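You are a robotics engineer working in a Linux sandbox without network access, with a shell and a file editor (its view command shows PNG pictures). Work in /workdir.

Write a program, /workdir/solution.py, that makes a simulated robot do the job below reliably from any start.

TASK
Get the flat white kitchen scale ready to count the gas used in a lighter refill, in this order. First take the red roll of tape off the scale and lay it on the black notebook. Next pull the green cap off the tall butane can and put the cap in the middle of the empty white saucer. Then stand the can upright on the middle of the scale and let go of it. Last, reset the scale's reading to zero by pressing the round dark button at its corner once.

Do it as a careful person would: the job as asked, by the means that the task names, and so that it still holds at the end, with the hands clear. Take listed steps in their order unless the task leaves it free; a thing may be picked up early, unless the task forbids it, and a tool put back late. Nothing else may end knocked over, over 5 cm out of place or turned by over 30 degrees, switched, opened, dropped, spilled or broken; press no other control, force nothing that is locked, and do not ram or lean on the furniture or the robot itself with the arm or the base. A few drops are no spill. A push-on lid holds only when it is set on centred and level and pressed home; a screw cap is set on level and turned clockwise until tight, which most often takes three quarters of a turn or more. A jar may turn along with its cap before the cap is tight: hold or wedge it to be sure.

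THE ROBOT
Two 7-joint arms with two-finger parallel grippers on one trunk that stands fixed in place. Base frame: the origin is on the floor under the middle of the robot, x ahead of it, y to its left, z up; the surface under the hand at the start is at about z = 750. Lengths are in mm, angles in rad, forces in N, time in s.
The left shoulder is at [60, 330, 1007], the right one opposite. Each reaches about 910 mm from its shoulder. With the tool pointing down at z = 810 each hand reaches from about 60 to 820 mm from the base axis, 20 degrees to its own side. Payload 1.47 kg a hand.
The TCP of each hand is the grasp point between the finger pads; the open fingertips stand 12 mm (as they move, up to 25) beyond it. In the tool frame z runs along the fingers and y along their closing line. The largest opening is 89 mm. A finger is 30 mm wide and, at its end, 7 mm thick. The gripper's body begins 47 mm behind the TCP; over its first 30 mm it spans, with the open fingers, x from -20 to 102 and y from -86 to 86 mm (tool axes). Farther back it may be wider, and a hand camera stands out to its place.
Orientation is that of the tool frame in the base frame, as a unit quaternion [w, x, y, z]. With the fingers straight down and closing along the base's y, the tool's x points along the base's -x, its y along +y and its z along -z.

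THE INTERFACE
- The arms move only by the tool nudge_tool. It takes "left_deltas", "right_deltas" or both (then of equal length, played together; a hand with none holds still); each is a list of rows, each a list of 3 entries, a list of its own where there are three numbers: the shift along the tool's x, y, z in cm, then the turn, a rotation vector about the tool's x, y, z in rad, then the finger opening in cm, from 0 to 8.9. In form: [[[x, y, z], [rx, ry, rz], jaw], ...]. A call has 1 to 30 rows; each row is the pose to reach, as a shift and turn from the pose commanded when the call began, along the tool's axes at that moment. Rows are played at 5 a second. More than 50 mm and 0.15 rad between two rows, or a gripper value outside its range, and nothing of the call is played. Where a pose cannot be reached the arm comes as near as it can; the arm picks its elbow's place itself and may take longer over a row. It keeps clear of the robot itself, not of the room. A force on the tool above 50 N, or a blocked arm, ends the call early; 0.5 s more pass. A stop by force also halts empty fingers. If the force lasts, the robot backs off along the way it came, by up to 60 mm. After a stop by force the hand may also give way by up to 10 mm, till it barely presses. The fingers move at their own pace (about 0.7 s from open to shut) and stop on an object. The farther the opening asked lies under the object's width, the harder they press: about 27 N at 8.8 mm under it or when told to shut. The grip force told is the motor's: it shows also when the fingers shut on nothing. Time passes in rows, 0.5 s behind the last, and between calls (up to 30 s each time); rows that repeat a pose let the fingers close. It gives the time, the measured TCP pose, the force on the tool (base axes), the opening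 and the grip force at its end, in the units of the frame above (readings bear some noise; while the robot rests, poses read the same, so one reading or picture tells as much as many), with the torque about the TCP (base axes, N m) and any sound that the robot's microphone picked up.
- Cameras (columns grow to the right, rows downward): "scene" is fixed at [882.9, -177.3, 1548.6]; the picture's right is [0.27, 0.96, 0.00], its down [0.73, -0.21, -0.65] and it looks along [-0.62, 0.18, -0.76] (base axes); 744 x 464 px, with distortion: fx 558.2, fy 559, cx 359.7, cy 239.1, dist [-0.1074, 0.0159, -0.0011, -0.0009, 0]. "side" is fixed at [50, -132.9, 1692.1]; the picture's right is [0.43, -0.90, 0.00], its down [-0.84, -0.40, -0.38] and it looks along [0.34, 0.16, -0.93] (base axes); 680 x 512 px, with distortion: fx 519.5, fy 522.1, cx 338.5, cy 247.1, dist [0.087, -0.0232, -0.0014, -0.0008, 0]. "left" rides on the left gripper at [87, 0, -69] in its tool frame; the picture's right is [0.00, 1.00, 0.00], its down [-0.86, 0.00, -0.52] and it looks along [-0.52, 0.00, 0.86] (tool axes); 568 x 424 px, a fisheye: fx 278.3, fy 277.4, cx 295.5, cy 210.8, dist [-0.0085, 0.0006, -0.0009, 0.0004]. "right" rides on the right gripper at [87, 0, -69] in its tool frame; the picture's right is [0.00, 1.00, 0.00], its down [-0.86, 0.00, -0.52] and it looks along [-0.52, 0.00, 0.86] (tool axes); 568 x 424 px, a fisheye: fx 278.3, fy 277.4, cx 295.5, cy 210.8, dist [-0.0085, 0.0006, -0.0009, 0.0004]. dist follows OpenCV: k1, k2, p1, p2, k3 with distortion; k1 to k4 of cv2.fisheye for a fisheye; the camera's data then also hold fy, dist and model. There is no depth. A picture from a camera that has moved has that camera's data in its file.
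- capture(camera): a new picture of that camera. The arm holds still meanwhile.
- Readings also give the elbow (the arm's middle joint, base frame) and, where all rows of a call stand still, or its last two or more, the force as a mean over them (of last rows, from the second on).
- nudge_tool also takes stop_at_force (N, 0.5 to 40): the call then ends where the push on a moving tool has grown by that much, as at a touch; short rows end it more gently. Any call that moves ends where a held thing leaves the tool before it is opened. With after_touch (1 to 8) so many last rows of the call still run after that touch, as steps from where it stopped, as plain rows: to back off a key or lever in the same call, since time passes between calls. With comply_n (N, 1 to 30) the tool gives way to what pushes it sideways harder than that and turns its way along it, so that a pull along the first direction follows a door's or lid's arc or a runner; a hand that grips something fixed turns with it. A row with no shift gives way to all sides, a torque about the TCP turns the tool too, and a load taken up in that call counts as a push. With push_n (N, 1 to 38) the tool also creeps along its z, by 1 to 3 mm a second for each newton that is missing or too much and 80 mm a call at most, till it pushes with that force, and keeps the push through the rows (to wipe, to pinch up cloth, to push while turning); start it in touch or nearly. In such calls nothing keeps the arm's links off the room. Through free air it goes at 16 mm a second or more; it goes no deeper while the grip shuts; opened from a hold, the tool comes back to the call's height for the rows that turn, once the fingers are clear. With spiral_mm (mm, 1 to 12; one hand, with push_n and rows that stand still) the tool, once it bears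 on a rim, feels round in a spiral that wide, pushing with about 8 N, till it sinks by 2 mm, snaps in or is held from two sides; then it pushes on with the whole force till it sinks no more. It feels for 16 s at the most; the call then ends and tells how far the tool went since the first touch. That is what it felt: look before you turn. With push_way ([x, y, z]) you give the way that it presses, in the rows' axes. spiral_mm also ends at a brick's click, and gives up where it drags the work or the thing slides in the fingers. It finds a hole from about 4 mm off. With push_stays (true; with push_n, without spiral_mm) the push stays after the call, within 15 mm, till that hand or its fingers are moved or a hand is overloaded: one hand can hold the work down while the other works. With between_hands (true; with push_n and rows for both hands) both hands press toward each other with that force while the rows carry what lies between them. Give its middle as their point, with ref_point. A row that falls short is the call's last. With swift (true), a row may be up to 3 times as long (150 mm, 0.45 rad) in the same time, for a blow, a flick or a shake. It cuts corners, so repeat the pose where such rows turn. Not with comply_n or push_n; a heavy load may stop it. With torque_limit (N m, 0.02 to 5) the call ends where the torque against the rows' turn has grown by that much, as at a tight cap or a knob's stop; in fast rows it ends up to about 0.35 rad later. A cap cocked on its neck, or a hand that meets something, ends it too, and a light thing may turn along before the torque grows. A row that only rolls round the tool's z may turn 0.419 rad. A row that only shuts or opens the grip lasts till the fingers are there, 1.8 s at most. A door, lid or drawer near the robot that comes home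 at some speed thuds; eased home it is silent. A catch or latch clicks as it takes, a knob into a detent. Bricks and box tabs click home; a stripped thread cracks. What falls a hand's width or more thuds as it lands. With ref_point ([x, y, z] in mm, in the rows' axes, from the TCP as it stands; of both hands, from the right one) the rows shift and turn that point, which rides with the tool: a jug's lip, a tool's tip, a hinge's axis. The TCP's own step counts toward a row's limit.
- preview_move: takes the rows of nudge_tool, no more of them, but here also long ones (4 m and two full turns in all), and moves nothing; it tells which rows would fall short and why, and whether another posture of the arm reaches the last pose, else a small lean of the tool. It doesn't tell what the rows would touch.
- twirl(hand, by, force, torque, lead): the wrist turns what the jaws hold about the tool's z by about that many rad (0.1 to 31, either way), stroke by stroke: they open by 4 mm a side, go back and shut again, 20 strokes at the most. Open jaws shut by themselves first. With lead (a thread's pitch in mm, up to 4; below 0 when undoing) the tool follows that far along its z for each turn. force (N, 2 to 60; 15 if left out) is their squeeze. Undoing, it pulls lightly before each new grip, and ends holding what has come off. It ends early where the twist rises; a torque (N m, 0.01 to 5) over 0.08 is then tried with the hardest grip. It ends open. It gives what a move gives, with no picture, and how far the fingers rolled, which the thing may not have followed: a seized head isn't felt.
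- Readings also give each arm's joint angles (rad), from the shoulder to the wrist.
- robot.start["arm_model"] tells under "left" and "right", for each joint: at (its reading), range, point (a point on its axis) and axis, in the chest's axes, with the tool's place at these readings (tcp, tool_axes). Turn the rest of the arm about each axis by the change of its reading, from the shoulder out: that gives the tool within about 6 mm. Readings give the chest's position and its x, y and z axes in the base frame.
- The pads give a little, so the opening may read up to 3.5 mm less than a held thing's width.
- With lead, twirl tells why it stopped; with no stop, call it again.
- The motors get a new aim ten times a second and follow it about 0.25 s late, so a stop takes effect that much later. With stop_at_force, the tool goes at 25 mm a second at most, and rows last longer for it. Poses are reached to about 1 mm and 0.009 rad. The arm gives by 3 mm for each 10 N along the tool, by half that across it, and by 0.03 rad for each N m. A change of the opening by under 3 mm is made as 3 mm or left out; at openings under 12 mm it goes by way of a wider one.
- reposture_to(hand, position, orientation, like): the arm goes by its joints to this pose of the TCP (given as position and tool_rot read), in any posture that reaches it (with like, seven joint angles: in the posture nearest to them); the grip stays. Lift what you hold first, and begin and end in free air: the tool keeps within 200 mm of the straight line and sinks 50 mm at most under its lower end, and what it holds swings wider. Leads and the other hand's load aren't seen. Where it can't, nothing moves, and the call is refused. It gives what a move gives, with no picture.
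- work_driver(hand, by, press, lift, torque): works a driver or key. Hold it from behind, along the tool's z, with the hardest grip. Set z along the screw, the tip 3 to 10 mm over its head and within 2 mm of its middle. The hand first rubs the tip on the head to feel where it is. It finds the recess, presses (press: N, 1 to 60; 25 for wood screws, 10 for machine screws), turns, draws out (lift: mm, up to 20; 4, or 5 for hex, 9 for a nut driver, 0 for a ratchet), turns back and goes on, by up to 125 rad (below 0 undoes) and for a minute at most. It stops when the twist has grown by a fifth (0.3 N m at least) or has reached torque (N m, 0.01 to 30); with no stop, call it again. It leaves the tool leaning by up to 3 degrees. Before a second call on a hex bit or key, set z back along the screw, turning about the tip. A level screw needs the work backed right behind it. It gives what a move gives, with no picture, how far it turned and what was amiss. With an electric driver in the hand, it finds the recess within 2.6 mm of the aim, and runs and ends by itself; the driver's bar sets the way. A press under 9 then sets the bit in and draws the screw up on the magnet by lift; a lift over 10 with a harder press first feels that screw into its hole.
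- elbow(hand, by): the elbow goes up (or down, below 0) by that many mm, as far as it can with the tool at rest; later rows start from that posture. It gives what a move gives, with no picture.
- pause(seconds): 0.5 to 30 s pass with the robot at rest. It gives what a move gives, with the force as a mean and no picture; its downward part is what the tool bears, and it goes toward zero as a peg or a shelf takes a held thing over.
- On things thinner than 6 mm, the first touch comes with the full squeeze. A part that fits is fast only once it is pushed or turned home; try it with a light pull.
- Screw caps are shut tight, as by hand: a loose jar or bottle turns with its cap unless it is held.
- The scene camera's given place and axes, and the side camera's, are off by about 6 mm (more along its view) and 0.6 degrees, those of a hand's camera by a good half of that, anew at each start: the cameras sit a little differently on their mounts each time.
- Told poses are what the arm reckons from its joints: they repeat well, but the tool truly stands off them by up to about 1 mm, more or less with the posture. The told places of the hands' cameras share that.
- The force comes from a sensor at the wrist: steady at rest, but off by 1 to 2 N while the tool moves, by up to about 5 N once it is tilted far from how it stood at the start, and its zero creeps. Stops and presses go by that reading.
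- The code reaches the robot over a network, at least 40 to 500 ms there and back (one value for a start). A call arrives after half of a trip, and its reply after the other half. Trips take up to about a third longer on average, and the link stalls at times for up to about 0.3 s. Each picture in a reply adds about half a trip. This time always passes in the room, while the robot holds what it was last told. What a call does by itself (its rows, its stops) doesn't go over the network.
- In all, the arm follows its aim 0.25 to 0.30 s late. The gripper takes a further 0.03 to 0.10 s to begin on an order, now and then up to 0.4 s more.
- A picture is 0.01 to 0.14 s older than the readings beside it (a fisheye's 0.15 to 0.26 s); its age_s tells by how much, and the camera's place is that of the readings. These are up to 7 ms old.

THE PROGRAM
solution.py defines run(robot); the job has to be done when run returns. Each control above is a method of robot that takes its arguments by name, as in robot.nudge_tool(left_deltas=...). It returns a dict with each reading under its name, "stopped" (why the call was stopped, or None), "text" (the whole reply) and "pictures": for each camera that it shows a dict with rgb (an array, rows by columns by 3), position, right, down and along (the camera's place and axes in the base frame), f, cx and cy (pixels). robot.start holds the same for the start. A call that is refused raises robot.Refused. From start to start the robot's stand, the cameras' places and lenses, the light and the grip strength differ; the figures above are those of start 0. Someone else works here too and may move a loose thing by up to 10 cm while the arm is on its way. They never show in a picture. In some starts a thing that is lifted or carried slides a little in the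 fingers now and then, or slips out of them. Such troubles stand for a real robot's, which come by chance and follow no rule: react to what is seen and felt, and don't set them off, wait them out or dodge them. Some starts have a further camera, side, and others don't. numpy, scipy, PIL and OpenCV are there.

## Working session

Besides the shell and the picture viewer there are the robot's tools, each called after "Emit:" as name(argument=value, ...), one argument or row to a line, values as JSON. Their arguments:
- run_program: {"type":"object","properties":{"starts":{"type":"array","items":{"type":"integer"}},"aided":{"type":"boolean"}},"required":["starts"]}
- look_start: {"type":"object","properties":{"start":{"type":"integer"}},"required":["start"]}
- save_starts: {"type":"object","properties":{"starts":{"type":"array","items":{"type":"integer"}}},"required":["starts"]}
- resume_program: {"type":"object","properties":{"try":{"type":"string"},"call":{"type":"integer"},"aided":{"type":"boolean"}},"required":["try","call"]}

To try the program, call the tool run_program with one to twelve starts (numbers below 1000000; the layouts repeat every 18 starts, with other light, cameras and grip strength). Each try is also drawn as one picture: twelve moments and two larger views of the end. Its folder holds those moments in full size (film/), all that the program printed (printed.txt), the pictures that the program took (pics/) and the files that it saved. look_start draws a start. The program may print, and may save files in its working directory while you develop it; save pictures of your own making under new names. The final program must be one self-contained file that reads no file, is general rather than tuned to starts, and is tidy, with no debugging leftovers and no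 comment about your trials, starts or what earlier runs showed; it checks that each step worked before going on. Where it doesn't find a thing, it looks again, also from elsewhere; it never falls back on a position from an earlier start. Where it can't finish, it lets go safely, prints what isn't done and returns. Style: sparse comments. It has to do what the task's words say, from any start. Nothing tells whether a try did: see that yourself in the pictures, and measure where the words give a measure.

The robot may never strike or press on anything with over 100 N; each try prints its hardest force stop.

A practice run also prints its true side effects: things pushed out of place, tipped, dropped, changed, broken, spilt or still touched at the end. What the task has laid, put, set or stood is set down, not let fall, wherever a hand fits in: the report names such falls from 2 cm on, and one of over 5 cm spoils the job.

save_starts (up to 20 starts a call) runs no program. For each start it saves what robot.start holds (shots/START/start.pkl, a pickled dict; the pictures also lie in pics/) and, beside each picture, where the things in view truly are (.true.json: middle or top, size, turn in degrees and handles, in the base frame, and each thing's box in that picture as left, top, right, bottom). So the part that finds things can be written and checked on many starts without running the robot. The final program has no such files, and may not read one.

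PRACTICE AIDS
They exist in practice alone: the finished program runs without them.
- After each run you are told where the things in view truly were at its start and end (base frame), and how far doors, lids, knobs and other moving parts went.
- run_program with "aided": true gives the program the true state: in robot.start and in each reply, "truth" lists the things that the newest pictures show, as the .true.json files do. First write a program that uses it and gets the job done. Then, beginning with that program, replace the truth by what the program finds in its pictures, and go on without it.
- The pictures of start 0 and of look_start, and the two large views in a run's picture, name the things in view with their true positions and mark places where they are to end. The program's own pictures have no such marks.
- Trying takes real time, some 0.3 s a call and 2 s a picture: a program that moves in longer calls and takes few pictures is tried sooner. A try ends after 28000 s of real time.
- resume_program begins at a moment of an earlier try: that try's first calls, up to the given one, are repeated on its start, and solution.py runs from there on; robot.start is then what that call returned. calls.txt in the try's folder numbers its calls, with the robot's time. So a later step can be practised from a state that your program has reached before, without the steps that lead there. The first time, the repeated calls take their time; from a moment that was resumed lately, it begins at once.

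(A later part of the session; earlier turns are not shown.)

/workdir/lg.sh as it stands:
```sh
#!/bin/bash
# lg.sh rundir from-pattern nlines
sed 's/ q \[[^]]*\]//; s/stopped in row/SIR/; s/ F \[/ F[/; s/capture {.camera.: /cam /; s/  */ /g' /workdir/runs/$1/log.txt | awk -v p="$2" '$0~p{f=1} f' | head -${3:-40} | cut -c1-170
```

Emit:
run_program(
  starts=[41,42,43,44,45,46],
  aided=true,
)

```text
start 41: the program ran to its end; ended at 219 s after 186 calls; force stops 0; side effects: none; picture: runs/012_start41/film.png
truly, at the start (base frame, mm): insulating tape middle [418.0, 50.0, 777.0], turned -90.0 degrees; notebook middle [380.0, -250.0, 756.0], turned -90.0 degrees; butane can middle [619.0, 58.0, 828.0], turned -90.0 degrees; kitchen scale pan top [418.0, 50.0, 768.0], turned -90.0 degrees; kitchen scale tare button middle [314.0, -5.0, 769.0], slid to -0.0 (shut 0.0, open 2.0); can cap middle [618.0, 57.0, 911.0], turned -90.0 degrees; parts saucer middle [410.0, 300.0, 760.0], turned -90.0 degrees; lighter cover middle [635.0, -117.0, 764.0], turned -4.0 degrees; kitchen scale middle [400.0, 50.0, 759.0], turned -90.0 degrees; lighter cover middle [625.0, -43.0, 764.0], turned 3.0 degrees; candle snuffer middle [586.0, -317.0, 766.0], turned -78.0 degrees; gas lighter middle [692.0, -120.0, 757.0], turned -4.0 degrees; lighter trigger middle [658.0, -116.0, 759.0], turned -90.0 degrees; gas lighter middle [681.0, -40.0, 757.0], turned 3.0 degrees; lighter trigger middle [648.0, -39.0, 759.0], turned -90.0 degrees; yellow lighter flame lever middle [643.0, 286.0, 760.0], turned to 0.0 degrees (shut -14.0, open 14.0)
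truly, at the end (base frame, mm): insulating tape middle [382.0, -253.0, 772.0], turned -105.0 degrees; notebook middle [380.0, -250.0, 756.0], turned -90.0 degrees; butane can middle [419.0, 50.0, 846.0], turned -59.0 degrees; kitchen scale pan top [415.0, 50.0, 768.0], turned -90.0 degrees; kitchen scale tare button middle [311.0, -5.0, 769.0], slid to -0.0 (shut 0.0, open 2.0); butane can stem middle [419.0, 50.0, 933.0], slid to -0.0 (shut 0.0, open 3.0); kitchen scale middle [397.0, 50.0, 759.0], turned -90.0 degrees; can cap middle [411.0, 300.0, 776.0], turned -102.0 degrees; parts saucer middle [410.0, 300.0, 760.0], turned -90.0 degrees; yellow lighter flame lever middle [643.0, 286.0, 760.0], turned to 0.0 degrees (shut -14.0, open 14.0); yellow lighter gas lever middle [649.0, 301.0, 762.0], slid to -0.0 (shut 0.0, open 4.0); lighter cover middle [648.0, 384.0, 755.0], turned 58.0 degrees; lighter cover middle [625.0, -43.0, 764.0], turned 3.0 degrees; gas lighter middle [713.0, 317.0, 758.0], turned 12.0 degrees; gas hose middle [680.0, 310.0, 757.0]; ignition wire middle [686.0, 315.0, 761.0]
truly, parts that move: kitchen scale tare button slides from 0 (shut) to 2 (open) mm: -0 at the start, -0 to -0 on the way, -0 at the end; yellow lighter flame lever turns from -14 (shut) to 14 (open) degrees: 0 at the start, 0 to 0 on the way, 0 at the end; yellow lighter gas lever slides from 0 (shut) to 4 (open) mm: -0 at the start, -0 to -0 on the way, -0 at the end; butane can stem slides from 0 (shut) to 3 (open) mm: -0 at the start, -0 to -0 on the way, -0 at the end
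FAULT tape 199
FAULT cap 95
FAULT can 116
Done: the scale bears the open can and reads zero.

start 42: the program ran to its end; ended at 225 s after 158 calls; force stops 0; side effects: butane can tipped; butane can was dropped, not set down; picture: runs/012_start42/film.png
truly, at the start (base frame, mm): insulating tape middle [418.0, 0.0, 777.0], turned -90.0 degrees; notebook middle [380.0, -300.0, 756.0], turned -90.0 degrees; butane can middle [619.0, 8.0, 828.0], turned -90.0 degrees; kitchen scale pan top [418.0, 0.0, 768.0], turned -90.0 degrees; kitchen scale tare button middle [314.0, -55.0, 769.0], slid to -0.0 (shut 0.0, open 2.0); can cap middle [618.0, 7.0, 911.0], turned -90.0 degrees; lighter cover middle [635.0, -167.0, 764.0], turned -4.0 degrees; kitchen scale middle [400.0, 0.0, 759.0], turned -90.0 degrees; parts saucer middle [410.0, 250.0, 760.0], turned -90.0 degrees; lighter cover middle [625.0, -93.0, 764.0], turned 3.0 degrees; candle snuffer middle [586.0, -367.0, 766.0], turned -78.0 degrees; gas lighter middle [692.0, -170.0, 757.0], turned -4.0 degrees; lighter trigger middle [658.0, -166.0, 759.0], turned -90.0 degrees; gas lighter middle [681.0, -90.0, 757.0], turned 3.0 degrees; lighter trigger middle [648.0, -89.0, 759.0], turned -90.0 degrees; lighter collar middle [706.0, -178.0, 759.0], turned -2.0 degrees
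truly, at the end (base frame, mm): insulating tape middle [380.0, -304.0, 772.0], turned -99.0 degrees; notebook middle [380.0, -300.0, 756.0], turned -90.0 degrees; butane can middle [575.0, 93.0, 777.0], turned -177.0 degrees; kitchen scale pan top [418.0, 0.0, 768.0], turned -90.0 degrees; kitchen scale tare button middle [314.0, -55.0, 769.0], slid to -0.0 (shut 0.0, open 2.0); small screwdriver middle [675.0, 143.0, 758.0], turned 51.0 degrees; nozzle insulator middle [637.0, 195.0, 754.0], turned -62.0 degrees; can cap middle [409.0, 250.0, 782.0], turned 10.0 degrees; lighter collar middle [740.0, 134.0, 759.0], turned -174.0 degrees; yellow lighter flame lever middle [643.0, 236.0, 760.0], turned to 0.0 degrees (shut -14.0, open 14.0); yellow lighter gas lever middle [649.0, 251.0, 762.0], slid to -0.0 (shut 0.0, open 4.0); gas lighter middle [712.0, 267.0, 758.0], turned 12.0 degrees; parts saucer middle [410.0, 250.0, 760.0], turned -90.0 degrees; gas hose middle [680.0, 260.0, 757.0]; ignition wire middle [686.0, 265.0, 761.0]; lace mat middle [700.0, 250.0, 750.0], its own corners [[576.0, 423.0, 750.0], [576.0, 76.0, 750.0], [824.0, 76.0, 750.0], [824.0, 423.0, 750.0]], 100% lying open
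truly, parts that move: kitchen scale tare button slides from 0 (shut) to 2 (open) mm: -0 at the start, -0 to -0 on the way, -0 at the end; yellow lighter flame lever turns from -14 (shut) to 14 (open) degrees: 0 at the start, 0 to 0 on the way, 0 at the end; yellow lighter gas lever slides from 0 (shut) to 4 (open) mm: -0 at the start, -0 to -0 on the way, -0 at the end; blue lighter flame lever turns from -14 (shut) to 14 (open) degrees: 0 at the start, 0 to 0 on the way, 0 at the end; butane can stem slides from 0 (shut) to 3 (open) mm: -0 at the start, -0 to -0 on the way, -0 at the end; spray bottle trigger turns from 0 (shut) to 20 (open) degrees: -0 at the start, -0 to -0 on the way, -0 at the end
FAULT tape 225
FAULT cap 97
FAULT can 74
Stopped: the can could not be gripped. Not done: stand the can on the scale; check the tape and the cap; zero the scale

start 43: the program ran to its end; ended at 147 s after 135 calls; force stops 0; side effects: butane can tipped; butane can was dropped, not set down; picture: runs/012_start43/film.png
truly, at the start (base frame, mm): insulating tape middle [418.0, 100.0, 777.0], turned -90.0 degrees; notebook middle [380.0, -200.0, 756.0], turned -90.0 degrees; butane can middle [619.0, 108.0, 828.0], turned -90.0 degrees; kitchen scale pan top [418.0, 100.0, 768.0], turned -90.0 degrees; kitchen scale tare button middle [314.0, 45.0, 769.0], slid to -0.0 (shut 0.0, open 2.0); can cap middle [618.0, 107.0, 911.0], turned -90.0 degrees; kitchen scale middle [400.0, 100.0, 759.0], turned -90.0 degrees; parts saucer middle [410.0, 350.0, 760.0], turned -90.0 degrees; small screwdriver middle [675.0, 243.0, 758.0], turned 51.0 degrees; lighter cover middle [635.0, -67.0, 764.0], turned -4.0 degrees; lighter cover middle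 [625.0, 7.0, 764.0], turned 3.0 degrees; gas lighter middle [692.0, -70.0, 757.0], turned -4.0 degrees; lighter trigger middle [658.0, -66.0, 759.0], turned -90.0 degrees; gas lighter middle [681.0, 10.0, 757.0], turned 3.0 degrees; lighter trigger middle [648.0, 11.0, 759.0], turned -90.0 degrees; gas lighter middle [713.0, 367.0, 758.0], turned 12.0 degrees
truly, at the end (base frame, mm): insulating tape middle [381.0, -202.0, 772.0], turned -94.0 degrees; notebook middle [380.0, -200.0, 756.0], turned -90.0 degrees; butane can middle [599.0, 210.0, 777.0], turned -4.0 degrees; kitchen scale pan top [418.0, 100.0, 768.0], turned -90.0 degrees; kitchen scale tare button middle [314.0, 45.0, 769.0], slid to -0.0 (shut 0.0, open 2.0); can cap middle [410.0, 342.0, 776.0], turned -89.0 degrees; parts saucer middle [410.0, 350.0, 760.0], turned -90.0 degrees; butane can stem middle [605.0, 297.0, 777.0], slid to -0.0 (shut 0.0, open 3.0); yellow lighter flame lever middle [643.0, 336.0, 760.0], turned to 0.0 degrees (shut -14.0, open 14.0); candle snuffer middle [586.0, -267.0, 766.0], turned -78.0 degrees; yellow lighter gas lever middle [649.0, 351.0, 762.0], slid to -0.0 (shut 0.0, open 4.0); lighter cover middle [648.0, 434.0, 755.0], turned 58.0 degrees; gas lighter middle [713.0, 367.0, 758.0], turned 12.0 degrees; gas hose middle [680.0, 360.0, 757.0]; ignition wire middle [686.0, 365.0, 761.0]; kitchen scale middle [400.0, 100.0, 759.0], turned -90.0 degrees
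truly, parts that move: kitchen scale tare button slides from 0 (shut) to 2 (open) mm: -0 at the start, -0 to -0 on the way, -0 at the end; blue lighter flame lever turns from -14 (shut) to 14 (open) degrees: 0 at the start, 0 to 0 on the way, 0 at the end; yellow lighter flame lever turns from -14 (shut) to 14 (open) degrees: 0 at the start, 0 to 0 on the way, 0 at the end; yellow lighter gas lever slides from 0 (shut) to 4 (open) mm: -0 at the start, -0 to -0 on the way, -0 at the end; butane can stem slides from 0 (shut) to 3 (open) mm: -0 at the start, -0 to -0 on the way, -0 at the end
FAULT tape 106
FAULT cap 72
FAULT can 63
Stopped: the can could not be gripped. Not done: stand the can on the scale; check the tape and the cap; zero the scale

start 44: the program ran to its end; ended at 219 s after 129 calls; force stops 0; side effects: butane can tipped; butane can was dropped, not set down; picture: runs/012_start44/film.png
truly, at the start (base frame, mm): insulating tape middle [418.0, 50.0, 777.0], turned -90.0 degrees; notebook middle [380.0, -250.0, 756.0], turned -90.0 degrees; butane can middle [619.0, 58.0, 828.0], turned -90.0 degrees; kitchen scale pan top [418.0, 50.0, 768.0], turned -90.0 degrees; kitchen scale tare button middle [314.0, -5.0, 769.0], slid to -0.0 (shut 0.0, open 2.0); can cap middle [618.0, 57.0, 911.0], turned -90.0 degrees; parts saucer middle [410.0, 300.0, 760.0], turned -90.0 degrees; kitchen scale middle [400.0, 50.0, 759.0], turned -90.0 degrees; small screwdriver middle [675.0, 193.0, 758.0], turned 51.0 degrees; gas lighter middle [713.0, 317.0, 758.0], turned 12.0 degrees; lighter cover middle [625.0, -43.0, 764.0], turned 3.0 degrees; lighter cover middle [635.0, -117.0, 764.0], turned -4.0 degrees; lighter cover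 middle [648.0, 384.0, 755.0], turned 58.0 degrees; lace mat middle [700.0, 300.0, 750.0], its own corners [[576.0, 473.0, 750.0], [576.0, 126.0, 750.0], [824.0, 126.0, 750.0], [824.0, 473.0, 750.0]], 100% lying open; gas lighter middle [681.0, -40.0, 757.0], turned 3.0 degrees; lighter trigger middle [648.0, -39.0, 759.0], turned -90.0 degrees
truly, at the end (base frame, mm): insulating tape middle [379.0, -253.0, 772.0], turned -90.0 degrees; notebook middle [380.0, -250.0, 756.0], turned -90.0 degrees; butane can middle [558.0, 123.0, 776.0], turned -157.0 degrees; kitchen scale pan top [418.0, 50.0, 768.0], turned -90.0 degrees; kitchen scale tare button middle [314.0, -5.0, 769.0], slid to -0.0 (shut 0.0, open 2.0); can cap middle [409.0, 306.0, 782.0], turned 22.0 degrees; parts saucer middle [410.0, 300.0, 760.0], turned -90.0 degrees; butane can stem middle [524.0, 204.0, 776.0], slid to -0.0 (shut 0.0, open 3.0); yellow lighter flame lever middle [643.0, 286.0, 760.0], turned to 0.0 degrees (shut -14.0, open 14.0); yellow lighter gas lever middle [649.0, 301.0, 762.0], slid to -0.0 (shut 0.0, open 4.0); lighter cover middle [648.0, 384.0, 755.0], turned 58.0 degrees; gas lighter middle [712.0, 317.0, 758.0], turned 12.0 degrees; gas hose middle [680.0, 310.0, 757.0]; ignition wire middle [686.0, 315.0, 761.0]; candle snuffer middle [586.0, -317.0, 766.0], turned -78.0 degrees; kitchen scale middle [400.0, 50.0, 759.0], turned -90.0 degrees
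truly, parts that move: kitchen scale tare button slides from 0 (shut) to 2 (open) mm: -0 at the start, -0 to -0 on the way, -0 at the end; blue lighter flame lever turns from -14 (shut) to 14 (open) degrees: 0 at the start, 0 to 0 on the way, 0 at the end; yellow lighter flame lever turns from -14 (shut) to 14 (open) degrees: 0 at the start, 0 to 0 on the way, 0 at the end; yellow lighter gas lever slides from 0 (shut) to 4 (open) mm: -0 at the start, -0 to -0 on the way, -0 at the end; butane can stem slides from 0 (shut) to 3 (open) mm: -0 at the start, -0 to -0 on the way, -0 at the end
FAULT tape 105
FAULT cap 94
FAULT can 62
Stopped: the can could not be gripped. Not done: stand the can on the scale; check the tape and the cap; zero the scale

start 45: the program ran to its end; ended at 168 s after 126 calls; force stops 0; side effects: none; picture: runs/012_start45/film.png
truly, at the start (base frame, mm): insulating tape middle [418.0, 0.0, 777.0], turned -90.0 degrees; notebook middle [380.0, -300.0, 756.0], turned -90.0 degrees; butane can middle [619.0, 8.0, 828.0], turned -90.0 degrees; kitchen scale pan top [418.0, 0.0, 768.0], turned -90.0 degrees; kitchen scale tare button middle [314.0, -55.0, 769.0], slid to -0.0 (shut 0.0, open 2.0); parts saucer middle [410.0, 250.0, 760.0], turned -90.0 degrees; can cap middle [618.0, 7.0, 911.0], turned -90.0 degrees; kitchen scale middle [400.0, 0.0, 759.0], turned -90.0 degrees; lighter cover middle [635.0, -167.0, 764.0], turned -4.0 degrees; yellow lighter flame lever middle [643.0, 236.0, 760.0], turned to 0.0 degrees (shut -14.0, open 14.0); yellow lighter gas lever middle [649.0, 251.0, 762.0], slid to -0.0 (shut 0.0, open 4.0); lighter cover middle [625.0, -93.0, 764.0], turned 3.0 degrees; gas lighter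 middle [692.0, -170.0, 757.0], turned -4.0 degrees; gas lighter middle [712.0, 267.0, 758.0], turned 12.0 degrees; lighter cover middle [648.0, 334.0, 755.0], turned 58.0 degrees; small screwdriver middle [675.0, 143.0, 758.0], turned 51.0 degrees
truly, at the end (base frame, mm): insulating tape middle [380.0, -302.0, 772.0], turned -96.0 degrees; notebook middle [380.0, -300.0, 756.0], turned -90.0 degrees; butane can middle [419.0, -3.0, 846.0], turned -83.0 degrees; kitchen scale pan top [418.0, 0.0, 768.0], turned -90.0 degrees; kitchen scale tare button middle [314.0, -55.0, 769.0], slid to -0.0 (shut 0.0, open 2.0); butane can stem middle [419.0, -3.0, 933.0], slid to -0.0 (shut 0.0, open 3.0); kitchen scale middle [400.0, 0.0, 759.0], turned -90.0 degrees; can cap middle [411.0, 250.0, 776.0], turned -87.0 degrees; parts saucer middle [410.0, 250.0, 760.0], turned -90.0 degrees; yellow lighter flame lever middle [643.0, 236.0, 760.0], turned to 0.0 degrees (shut -14.0, open 14.0); yellow lighter gas lever middle [649.0, 251.0, 762.0], slid to -0.0 (shut 0.0, open 4.0); lighter cover middle [648.0, 334.0, 755.0], turned 58.0 degrees; lighter cover middle [625.0, -93.0, 764.0], turned 3.0 degrees; gas lighter middle [712.0, 267.0, 758.0], turned 12.0 degrees; gas hose middle [680.0, 260.0, 757.0]; ignition wire middle [686.0, 265.0, 761.0]
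truly, parts that move: kitchen scale tare button slides from 0 (shut) to 2 (open) mm: -0 at the start, -0 to -0 on the way, -0 at the end; yellow lighter flame lever turns from -14 (shut) to 14 (open) degrees: 0 at the start, 0 to 0 on the way, 0 at the end; yellow lighter gas lever slides from 0 (shut) to 4 (open) mm: -0 at the start, -0 to -0 on the way, -0 at the end; blue lighter flame lever turns from -14 (shut) to 14 (open) degrees: 0 at the start, 0 to 0 on the way, 0 at the end; butane can stem slides from 0 (shut) to 3 (open) mm: -0 at the start, -0 to -0 on the way, -0 at the end
FAULT tape 222
FAULT cap 49
FAULT can 161
Done: the scale bears the open can and reads zero.

start 46: the program ran to its end; ended at 207 s after 130 calls; force stops 0; side effects: butane can tipped; butane can was dropped, not set down; picture: runs/012_start46/film.png
truly, at the start (base frame, mm): insulating tape middle [418.0, 100.0, 777.0], turned -90.0 degrees; notebook middle [380.0, -200.0, 756.0], turned -90.0 degrees; butane can middle [619.0, 108.0, 828.0], turned -90.0 degrees; kitchen scale pan top [418.0, 100.0, 768.0], turned -90.0 degrees; kitchen scale tare button middle [314.0, 45.0, 769.0], slid to -0.0 (shut 0.0, open 2.0); can cap middle [618.0, 107.0, 911.0], turned -90.0 degrees; lighter cover middle [625.0, 7.0, 764.0], turned 3.0 degrees; lighter cover middle [635.0, -67.0, 764.0], turned -4.0 degrees; kitchen scale middle [400.0, 100.0, 759.0], turned -90.0 degrees; gas lighter middle [681.0, 10.0, 757.0], turned 3.0 degrees; gas lighter middle [692.0, -70.0, 757.0], turned -4.0 degrees; lighter trigger middle [648.0, 11.0, 759.0], turned -90.0 degrees; lighter trigger middle [658.0, -66.0, 759.0], turned -90.0 degrees; parts saucer middle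 [410.0, 350.0, 760.0], turned -90.0 degrees; lighter collar middle [697.0, 4.0, 759.0], turned 5.0 degrees; lighter collar middle [706.0, -78.0, 759.0], turned -2.0 degrees
truly, at the end (base frame, mm): insulating tape middle [380.0, -202.0, 772.0], turned -90.0 degrees; notebook middle [380.0, -200.0, 756.0], turned -90.0 degrees; butane can middle [568.0, 196.0, 777.0], turned -172.0 degrees; kitchen scale pan top [418.0, 100.0, 768.0], turned -90.0 degrees; kitchen scale tare button middle [314.0, 45.0, 769.0], slid to -0.0 (shut 0.0, open 2.0); lighter cover middle [635.0, -67.0, 764.0], turned -4.0 degrees; gas lighter middle [692.0, -70.0, 757.0], turned -4.0 degrees; lighter trigger middle [658.0, -66.0, 759.0], turned -90.0 degrees; can cap middle [410.0, 352.0, 783.0], turned 139.0 degrees; candle snuffer middle [586.0, -267.0, 766.0], turned -78.0 degrees; lighter cover middle [625.0, 7.0, 764.0], turned 3.0 degrees; lighter collar middle [706.0, -78.0, 759.0], turned -2.0 degrees; parts saucer middle [410.0, 350.0, 760.0], turned -90.0 degrees; gas lighter middle [681.0, 10.0, 757.0], turned 3.0 degrees; lighter trigger middle [648.0, 11.0, 759.0], turned -90.0 degrees; sponge middle [680.0, -310.0, 766.0]
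truly, parts that move: kitchen scale tare button slides from 0 (shut) to 2 (open) mm: -0 at the start, -0 to -0 on the way, -0 at the end; yellow lighter flame lever turns from -14 (shut) to 14 (open) degrees: 0 at the start, 0 to 0 on the way, 0 at the end; yellow lighter gas lever slides from 0 (shut) to 4 (open) mm: -0 at the start, -0 to -0 on the way, -0 at the end; yellow lighter igniter button slides from 0 (shut) to 4 (open) mm: -0 at the start, -0 to -0 on the way, -0 at the end; blue lighter flame lever turns from -14 (shut) to 14 (open) degrees: 0 at the start, 0 to 0 on the way, 0 at the end; butane can stem slides from 0 (shut) to 3 (open) mm: -0 at the start, -0 to -0 on the way, -0 at the end
FAULT tape 243
FAULT cap 117
FAULT can 72
Stopped: the can could not be gripped. Not done: stand the can on the scale; check the tape and the cap; zero the scale
```

```bash
cd /workdir && ./lg.sh 012_start42 "== stand_can" 70
```

```text
== stand_can
== search left scale
#77 cam 'left'}
 fit scale 0.95 [397.6 2.4 750. ] -0.3
== carry_can [415.6 2.3 768. ]
#78 cam 'right'}
 fit can 0.68 [619.9 7.1 750.4] 
 TRUE butane can [618.0, 8.0, 858.0] -90.0 1 [779.0, 936.0]
#79 t=113.3 right 3 rows jaw 40 -> [618.9 9.8 879.6] F[ 0.1 -0.5 -1.7] w 51.5 27.3 
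#80 cam 'right'}
 fit can 0.68 [619.4 7.1 779.7] 
 TRUE butane can [597.0, 7.0, 859.0] -89.0 1 [780.0, 937.0]
#81 t=115.0 right 2 rows jaw 40 -> [597.1 9. 880.8] F[ 0.3 -0.6 -1.7] w 51.5 27.8 
#82 cam 'right'}
 fit can 0.71 [597.9 6.7 779.9] 
 TRUE butane can [575.0, 93.0, 777.0] -177.0 90 [747.0, 806.0]
#83 t=118.8 right 2 rows jaw 40 -> [575.2 8. 880.4] F[ 0.4 -0.7 0.5] w 40.0 0.0 
#84 cam 'right'}
 fit can 0.44 [584.9 -5.6 775.6] 
== search left scale
#85 cam 'left'}
 fit scale 0.94 [397.6 2.4 750. ] -0.3
== let_go
#86 t=121.4 right 1 rows jaw 89 -> [575.2 8. 880.4] F[ 0.4 -0.5 0.3] w 88.8 0.0 
#87 t=123.5 right 3 rows jaw 89 -> [555.3 -88.9 894.9] F[ 0.4 -0.7 0.2] w 88.8 0.0 
#88 t=125.0 right 3 rows jaw 89 -> [ 544.8 -137.7 985.1] F[ 0.3 -0.8 0. ] w 88.8 0.1 
== search left scale
#89 cam 'left'}
 fit scale 0.96 [397.6 2.4 750. ] -0.3
== search right can
#90 cam 'right'}
 fit can 0.44 [487.9 -67.1 765.8] 
 fit can 0.43 [487.9 -68.1 768. ] 
 fit can 0.44 [649.4 385.7 777. ] 
 fit can 0.34 [659.6 376.7 750. ] 
#91 cam 'left'}
 fit can 0.34 [727.1 84.2 764.6] 
 fit can 0.33 [733.5 109.2 750. ] 
 fit can 0.44 [241.2 5.4 763.8] 
 fit can 0.44 [223.6 -21.2 750. ] 
#92 cam 'scene'}
 fit can 0.31 [616.6 48.7 730.1] 
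 fit can 0.30 [623.6 74.3 750. ] 
 fit can 0.44 [244.6 93.2 774.3] 
 fit can 0.43 [224. 63.6 750. ] 
#93 cam 'side'}
 fit can 0.42 [623.2 103.9 792.2] 
 fit can 0.41 [634.2 90.3 750. ] 
 fit can 0.51 [ 366.1 -284.6 720.3] 
 fit can 0.48 [ 366.3 -285. 763. ] 
#94 t=132.1 left 1 rows jaw 89 -> [ 417.8 275.1 1010.9] F[ 0. -0.3 -0.1] w 88.8 0.0 
#95 t=133.5 left 3 rows jaw 89 -> [ 450.8 330. 1059.7] F[0. 0.2 0. ] w 88.8 0.0 
#96 cam 'left'}
 fit can 0.30 [564.3 -97.5 784.6] 
 fit can 0.19 [ 572.5 -137.3 750. ] 
 fit can 0.47 [ 604.5 -368. 743.4] 
 fit can 0.46 [ 601.5 -346.4 750. ] 
#97 t=136.7 left 6 rows jaw 89 -> [ 559.3 159.5 1060.2] F[0.2 0. 0.2] w 88.8 0.1 
#98 cam 'left'}
 fit can 0.42 [486.3 69.7 762.8] 
 fit can 0.41 [486.5 73.1 768. ] 
 fit can 0.58 [604.8 242.2 723.9] 
 fit can 0.54 [604.4 243.2 750. ] 
#99 t=140.2 left 6 rows jaw 89 -> [ 417.8 275.6 1010.6] F[-0.2 -0.2 0.4] w 88.8 0.2 
== grasp_can
== search right can
#100 cam 'right'}
 fit can 0.42 [610.8 212.4 746.3] 
 fit can 0.42 [609.4 205.4 750. ] 
 fit can 0.44 [487.6 -67.4 766.9] 
```

View /workdir/runs/012_start42/film.png

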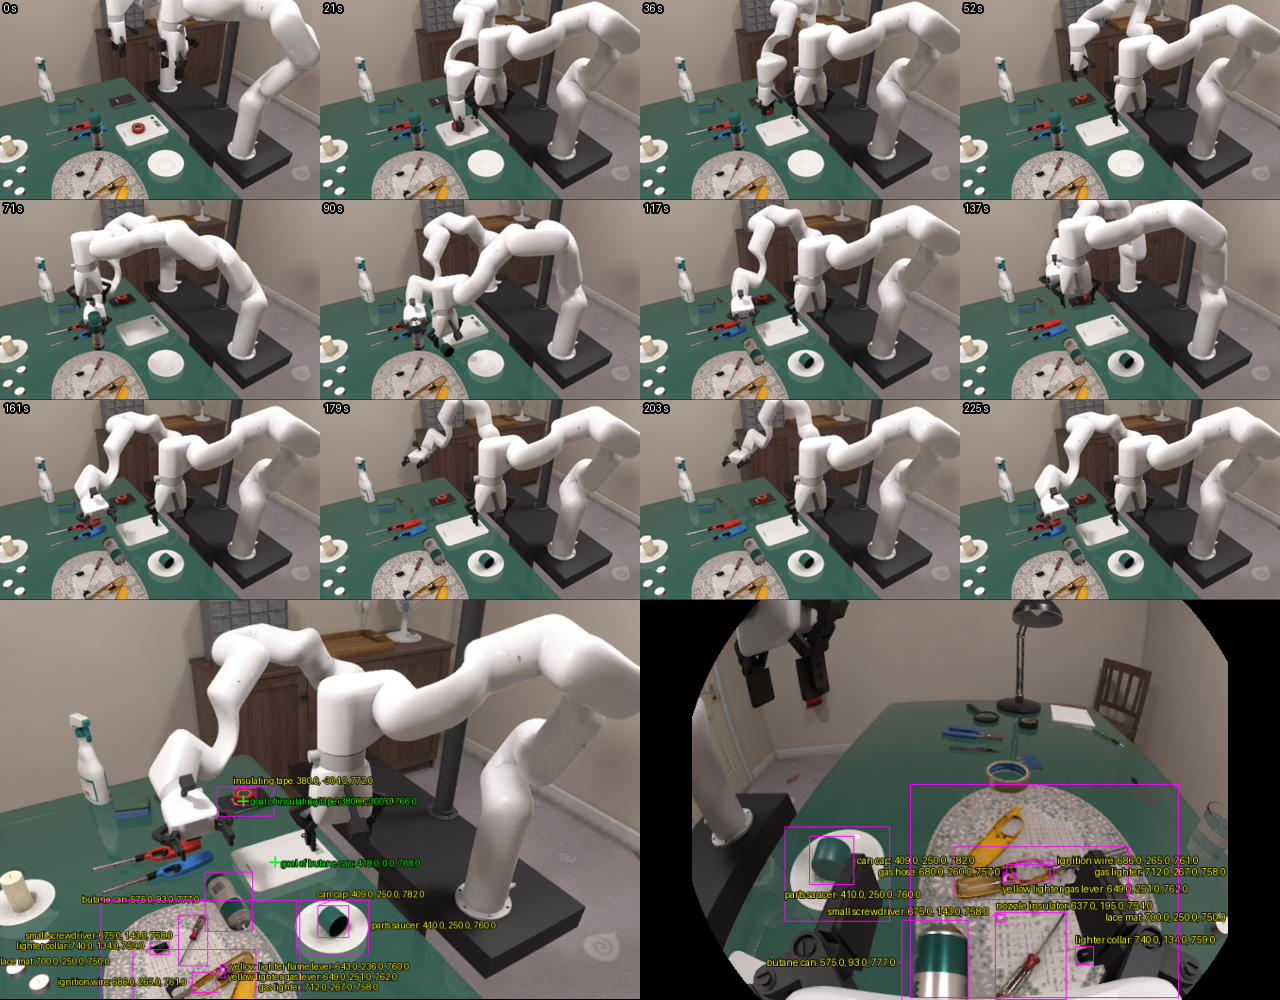

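```bash
cd /workdir && ./lg.sh 012_start42 "#99 t=" 400 | grep -v "fit can 0.[0-4]" | head -90; echo; ./lg.sh 012_start42 "== pull_cap" 400 | awk '/== stand_can/{exit} {print}' | sed -n '18,120p' | grep -v "fit can"
```

```text
#99 t=140.2 left 6 rows jaw 89 -> [ 417.8 275.6 1010.6] F[-0.2 -0.2 0.4] w 88.8 0.2 
== grasp_can
== search right can
#100 cam 'right'}
#101 cam 'left'}
#102 cam 'scene'}
#103 cam 'side'}
 fit can 0.51 [ 365.9 -283.7 722.8] 
#104 t=146.9 left 1 rows jaw 89 -> [ 418.3 275.2 1010.6] F[-0.1 -0.2 -0.1] w 88.8 0.0 
#105 t=148.3 left 3 rows jaw 89 -> [ 450.5 330.4 1060.5] F[ 0.3 0.2 -0.1] w 88.8 0.1 
#106 cam 'left'}
#107 t=151.7 left 6 rows jaw 89 -> [ 560.3 159.2 1059.8] F[0.5 0.2 0.3] w 88.8 0.1 
#108 cam 'left'}
 fit can 0.61 [605.3 242.6 730.4] 
 fit can 0.57 [605.3 243.2 750. ] 
#109 t=154.4 left 6 rows jaw 89 -> [ 417.1 275.5 1010.1] F[0.2 0.2 0.2] w 88.8 0.1 
#110 t=157.5 right 8 rows jaw 89 -> [608.2 101.1 950.1] F[ 0.3 -0.6 0.2] w 88.8 0.0 
#111 cam 'right'}
== search right can
#112 cam 'right'}
#113 cam 'left'}
#114 cam 'scene'}
#115 cam 'side'}
#116 t=165.7 left 1 rows jaw 89 -> [ 417. 275.6 1010.1] F[ 0.2 0. -0.1] w 88.8 0.0 
#117 t=167.1 left 3 rows jaw 89 -> [ 449.8 330.1 1060.7] F[ 0.5 0.2 -0.1] w 88.8 0.1 
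#118 cam 'left'}
 fit can 0.51 [ 600.4 -321.4 760.9] 
 fit can 0.50 [ 603.2 -353.8 750. ] 
#119 t=169.9 left 3 rows jaw 89 -> [ 416.9 275.3 1010. ] F[ 0.2 0.4 -0.2] w 88.8 0.0 
#120 t=174.2 right 17 rows jaw 89 -> [ 499.4 -448.7 950.6] F[ 0.4 -0.8 0.1] w 88.8 0.0 
#121 cam 'right'}
 fit can 0.50 [719.2 281.7 742.3] 
== search right can
#122 cam 'right'}
 fit can 0.51 [711.2 282.7 742. ] 
#123 cam 'left'}
#124 cam 'scene'}
#125 cam 'side'}
 fit can 0.53 [ 365.6 -283.4 724.2] 
 fit can 0.50 [ 357.6 -272.8 763. ] 
#126 t=182.5 left 1 rows jaw 89 -> [ 417. 275.8 1010. ] F[ 0.1 0. -0.1] w 88.8 0.1 
#127 t=183.8 left 3 rows jaw 89 -> [ 449.4 330.8 1060.1] F[ 0.1 0.3 -0.3] w 88.8 0.0 
#128 cam 'left'}
#129 t=185.8 left 3 rows jaw 89 -> [ 417.6 274.7 1009.4] F[ 0.2 0.4 -0.3] w 88.8 0.0 
#130 t=186.8 right 1 rows jaw 89 -> [ 497.1 -447.3 949.9] F[ 0. -0.7 0.2] w 88.8 0.0 
#131 cam 'right'}
== search right can
#132 cam 'right'}
 fit can 0.50 [713.2 283.7 742.1] 
#133 cam 'left'}
#134 cam 'scene'}
#135 cam 'side'}
 fit can 0.52 [ 365.6 -283.4 724.2] 
#136 t=195.1 left 1 rows jaw 89 -> [ 417.6 274.7 1010.3] F[ 0.2 0.2 -0.2] w 88.8 0.2 
#137 t=196.4 left 3 rows jaw 89 -> [ 450.1 330.5 1059.4] F[ 0.2 0. -0.2] w 88.8 0.1 
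#138 cam 'left'}
#139 t=199.9 left 6 rows jaw 89 -> [ 559.6 159.2 1059.8] F[-0.1 0.4 -0.4] w 88.8 0.0 
#140 cam 'left'}
 fit can 0.60 [604.9 242.4 730.2] 
 fit can 0.57 [604.5 243.4 750. ] 
#141 t=203.4 left 6 rows jaw 89 -> [ 416.5 274.1 1009.3] F[-0.2 -0.1 -0.1] w 88.8 0.0 
#142 t=207.5 right 17 rows jaw 89 -> [608.8 103.6 949.6] F[ 0.4 -1. 0.6] w 88.8 0.1 
#143 cam 'right'}
== search right can
#144 cam 'right'}
#145 cam 'left'}
#146 cam 'scene'}
#147 cam 'side'}
#148 t=215.8 left 1 rows jaw 89 -> [ 417. 274.1 1009.7] F[ 0.1 0.3 -0.1] w 88.8 0.1 
#149 t=217.2 left 3 rows jaw 89 -> [ 450.5 330.1 1060.7] F[ 0. 0. -0.2] w 88.8 0.0 
#150 cam 'left'}
#151 t=220.6 left 6 rows jaw 89 -> [ 560.1 159.5 1060. ] F[ 0. 0.1 -0.3] w 88.8 0.1 
#152 cam 'left'}
 fit can 0.58 [605.2 241.2 730.3] 
 fit can 0.55 [604.8 243. 750. ] 
#153 t=223.2 left 6 rows jaw 89 -> [ 415.1 273. 1010.2] F[0.5 0.5 0.1] w 88.8 0.1 
#154 t=225.0 right 1 rows jaw 89 -> [608. 103.3 950.5] F[ 0.5 -0.9 0.3] w 88.8 0.2 
#155 cam 'right'}

#36 t=54.6 right 7 rows jaw 89 -> [ 480.3 -219.2 1009.8] F[ 0. -0.4 0.4] w 88.8 0.1 
#37 t=58.1 right 13 rows jaw 89 -> [ 578.7 -134.1 950. ] F[ 0.6 -0.8 0.1] w 88.8 0.0 
#38 cam 'right'}
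#39 t=60.3 right 4 rows jaw 89 -> [593.2 -88.2 850.4] F[ 0.1 -0.7 0.2] w 88.8 0.0 
#40 cam 'right'}
#41 t=62.2 right 2 rows jaw 89 -> [606.7 -40.7 849.1] F[ 0.4 -0.7 -0.1] w 88.8 0.1 
#42 cam 'right'}
#43 t=65.8 right 2 rows jaw 89 {'stop_at_force': 5} -> [619.6 9.8 850.7] F[ 0.1 -0.9 0.2] w 88.8 0.0 
#44 cam 'right'}
#45 t=67.7 right 1 rows jaw 40 -> [619.6 9.5 850.6] F[-0.2 -1. 0.3] w 51.5 27.7 
#46 cam 'right'}
#47 t=71.0 left 10 rows jaw 89 -> [618.9 5.6 989.3] F[0. 0.3 0.1] w 88.8 0.1 
#48 t=71.9 left 1 rows jaw 89 -> [619.2 7.4 964.5] F[ 0. -0.3 0.3] w 88.8 0.0 
#49 t=74.3 left 2 rows jaw 89 {'stop_at_force': 6} -> [618.9 7.4 920.5] F[ 0. -0.4 0. ] w 88.8 0.1 
#50 t=75.7 left 1 rows jaw 40 -> [619. 7.4 921. ] F[-0.6 0.1 0.4] w 51.5 27.9 
 TRUE can cap [620.0, 5.0, 938.0] -90.0 1 [918.0, 958.0]
#51 t=77.9 left 7 rows jaw 40 -> [619.9 6.5 947.8] F[ 0.2 -0.4 -0.3] w 51.5 27.8 HEARD: pop
 TRUE can cap [619.0, 6.0, 963.0] -90.0 1 [943.0, 983.0]
#52 t=79.0 left 2 rows jaw 40 -> [619.5 7.2 972.3] F[ 0.4 -0.2 -0.3] w 51.5 27.4 
#53 cam 'right'}
 TRUE can cap [525.0, 112.0, 776.0] 12.0 91 [738.0, 815.0]
#54 t=82.0 left 4 rows jaw 40 -> [573.5 57.3 972.2] F[ 0.2 -0.3 -0.4] w 39.6 0.0 the held thing left the tool 
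== put_down left saucer
== let_go
#55 t=83.4 left 1 rows jaw 89 -> [573.6 57.3 972.2] F[ 0.3 -0.3 -0.3] w 88.8 0.1 
#56 t=84.7 left 2 rows jaw 89 -> [ 573.8 57.3 1032.3] F[ 0.1 -0.1 0.1] w 88.8 0.1 
#57 t=85.7 left 1 rows jaw 89 -> [ 573.8 57.4 1032.8] F[0.1 0. 0. ] w 88.8 0.1 
#58 cam 'right'}
== search left saucer
#59 cam 'left'}
 fit saucer 0.85 [408.4 252.8 750. ] 
== search left cap
#60 cam 'left'}
 fit cap 0.44 [517.8 107.7 720.9] 
 fit cap 0.43 [527.8 113.3 750. ] 
 fit capL 0.58 [521. 112.8 739.4] -79.8
 fit capL 0.56 [523. 113.4 750. ] -80.1
== make_room
 free_heading 99.90071069986062
== pick_up left cap
 free_heading 99.90071069986062
#61 t=89.7 left 7 rows jaw 89 -> [522.9 112.9 833.1] F[-0.1 -0.2 0. ] w 88.8 0.1 
== search left cap
#62 cam 'left'}
 fit cap 0.41 [525.7 109.1 751.4] 
 fit cap 0.39 [525.8 108.2 750. ] 
 fit capL 0.57 [524.7 111.9 747.8] -79.3
 fit capL 0.48 [524.1 112.9 750. ] -81.9
#63 t=93.8 left 2 rows jaw 89 {'stop_at_force': 6} -> [523.8 113.4 787.1] F[0.1 0. 0. ] w 88.8 0.1 
#64 cam 'left'}
 fit capL 0.53 [524.1 111.8 749. ] -82.2
 TRUE can cap [524.0, 110.0, 776.0] 11.0 92 [738.0, 814.0]
#65 t=96.3 left 1 rows jaw 40 -> [524.2 113.4 787.8] F[-0.6 0.3 2.5] w 46.5 16.4 
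 TRUE can cap [524.0, 110.0, 806.0] 11.0 92 [767.0, 844.0]
#66 t=97.9 left 4 rows jaw 40 -> [524. 113.3 817.8] F[ 0.3 -0.1 -0.1] w 46.5 16.3 
== put_down left saucer
 free_heading 99.90071069986062
 TRUE can cap [408.0, 250.0, 807.0] 10.0 91 [768.0, 845.0]
#67 t=100.3 left 8 rows jaw 40 -> [408. 253.2 818.5] F[ 0.3 -0.3 -0.4] w 46.5 16.9 
== search left saucer
#68 cam 'left'}
 fit saucer 0.72 [409. 250.4 750. ] 
#69 cam 'left'}
 fit capL 0.48 [408.1 248.2 777.8] -86.0
== let_go
 TRUE can cap [409.0, 250.0, 782.0] 11.0 92 [744.0, 821.0]
#70 t=104.1 left 16 rows jaw 40 {'stop_at_force': 4} -> [408.8 252.6 794.1] F[0.3 0. 0.5] w 46.5 16.4 SIR 10 (left hand): the force on the tool changed by as much as was 
#71 t=105.5 left 1 rows jaw 89 -> [408.7 252.6 794. ] F[ 0.2 -0.1 0.3] w 88.8 0.1 
#72 t=106.6 left 2 rows jaw 89 -> [408.9 253.5 854.9] F[ 0.1 -0.3 0.2] w 88.8 0.0 
#73 t=108.0 left 3 rows jaw 89 -> [408.8 253.4 923.8] F[ 0. -0.1 0.1] w 88.8 0.1 
== search left saucer
#74 cam 'left'}
 fit saucer 0.93 [408.4 250.8 750. ] 
== search left cap
#75 cam 'left'}
 fit cap 0.52 [408.3 244.5 746.8] 
 fit cap 0.47 [407.9 247.8 756. ] 
 fit capL 0.81 [408. 249.5 749.3] -81.3
 fit capL 0.66 [408. 252.6 756. ] -77.7
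#76 t=111.0 left 4 rows jaw 89 -> [ 417.9 275.1 1011. ] F[ 0.3 -0.3 0.1] w 88.8 0.1 
```

```bash
cd /workdir && cat dist.py; ls runs | cut -d_ -f1 | uniq -c; for b in 007 008 009 010; do python dist.py $b; done 2>&1 | head -60
```

```text
import sys, re, glob, numpy as np
# things that moved while not gripped, and slides in the grip
for d in sorted(glob.glob(f'runs/{sys.argv[1]}_start*'), key=lambda x: int(x.split('start')[1])):
    L = open(d + '/log.txt').read().split('\n'); out = []; pend = []; tcp = {}; jaw = {'left': 89, 'right': 89}; off = {}
    for l in L:
        m = re.match(r'\s+TRUE (.*?) \[(.*?)\] (\S+) (\S+)', l)
        if m: pend.append((m[1], np.array(eval(m[2])), float(m[4]))); continue
        if not l.startswith('#'): continue
        m = re.match(r'#(\d+) t=\S+ (\w+) .*jaw (\d+).*?-> \[(.*?)\]', l)
        if m: tcp[m[2]] = np.array(m[4].split(), float); jaw[m[2]] = int(m[3])
        for name, p, tilt in pend:
            hs = [h for h in tcp if 0 < jaw[h] < 80 and np.linalg.norm((tcp[h] - p)[:2]) < 30]
            if not hs: out.append(f'{l.split()[0]} FREE {name} {p} tilt {tilt}')
            else:
                h = min(hs, key=lambda h: abs(tcp[h][2] - p[2] - 15)); o = p - tcp[h]
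                if name in off and (np.linalg.norm(o - off[name]) > 4 or tilt > 4): out.append(f'{l.split()[0]} slide {name} {o.round()} tilt {tilt}')
                off[name] = o
        pend = []
    print(d.split('/')[1], '; '.join(out)[:600])
      1 003
      1 004
      1 005
      8 006
      1 007
     12 008
     12 009
     12 010
     10 011
      6 012
007_start0 #39 slide can cap [-0. -1. -7.] tilt 1.0
008_start1 
008_start2 #5 FREE insulating tape [370.  61. 777.] tilt 0.0; #6 FREE insulating tape [352.  65. 777.] tilt 0.0; #7 FREE insulating tape [328.  70. 777.] tilt 0.0; #43 slide butane can [ -2.   3. -11.] tilt 2.0; #44 slide butane can [ -0.  -2. -21.] tilt 1.0; #51 FREE can cap [411. 289. 776.] tilt 0.0; #63 slide can cap [ 0.  0. -6.] tilt 0.0
008_start3 #39 slide can cap [ 1.  1. -6.] tilt 2.0
008_start4 #39 slide can cap [-0. -0. -6.] tilt 1.0
008_start5 
008_start6 #43 slide butane can [ 1.  5. 12.] tilt 3.0; #45 slide butane can [ 0. -3. -9.] tilt 2.0; #54 slide can cap [ 0. -1. -7.] tilt 1.0
008_start7 
008_start8 #84 FREE butane can [415.  54. 846.] tilt 0.0
008_start9 
008_start10 #82 FREE butane can [415. 101. 846.] tilt 0.0
008_start11 #40 slide butane can [  0.  -1. -20.] tilt 1.0; #50 FREE can cap [411. 302. 776.] tilt 0.0; #80 FREE butane can [421.  51. 846.] tilt 0.0
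008_start12 
009_start1 #38 slide can cap [ 0. -0. -8.] tilt 1.0; #81 FREE butane can [415. 103. 846.] tilt 0.0
009_start5 #81 FREE butane can [419.  55. 846.] tilt 0.0
009_start7 
009_start9 
009_start12 #39 slide can cap [ -0.  -0. -10.] tilt 2.0; #40 slide butane can [  0.   3. -10.] tilt 1.0
009_start13 
009_start14 
009_start15 
009_start16 
009_start17 
009_start18 #45 slide can cap [ 0.  0. -9.] tilt 1.0
009_start19 
010_start19 #11 slide insulating tape [  1.   5. -32.] tilt 0.0; #41 slide can cap [  -0.   -2. -103.] tilt 2.0; #42 FREE can cap [556. 281. 777.] tilt 91.0; #50 FREE can cap [564. 311. 777.] tilt 91.0
010_start20 
010_start21 
010_start22 
010_start23 
010_start24 #41 slide can cap [ -0.  -2. -10.] tilt 1.0
010_start25 #38 slide can cap [ 1.  2. -9.] tilt 2.0
010_start26 #5 FREE insulating tape [360.  81. 777.] tilt 0.0; #6 FREE insulating tape [356.  83. 777.] tilt 0.0; #7 FREE insulating tape [353.  85. 777.] tilt 0.0
010_start27 
010_start28 #38 slide can cap [ 0.  0. -7.] tilt 1.0
010_start29 
010_start30 #59 slide butane can [  1.   9. -51.] tilt 0.0; #65 slide butane can [  0.   0. -22.] tilt 0.0
```

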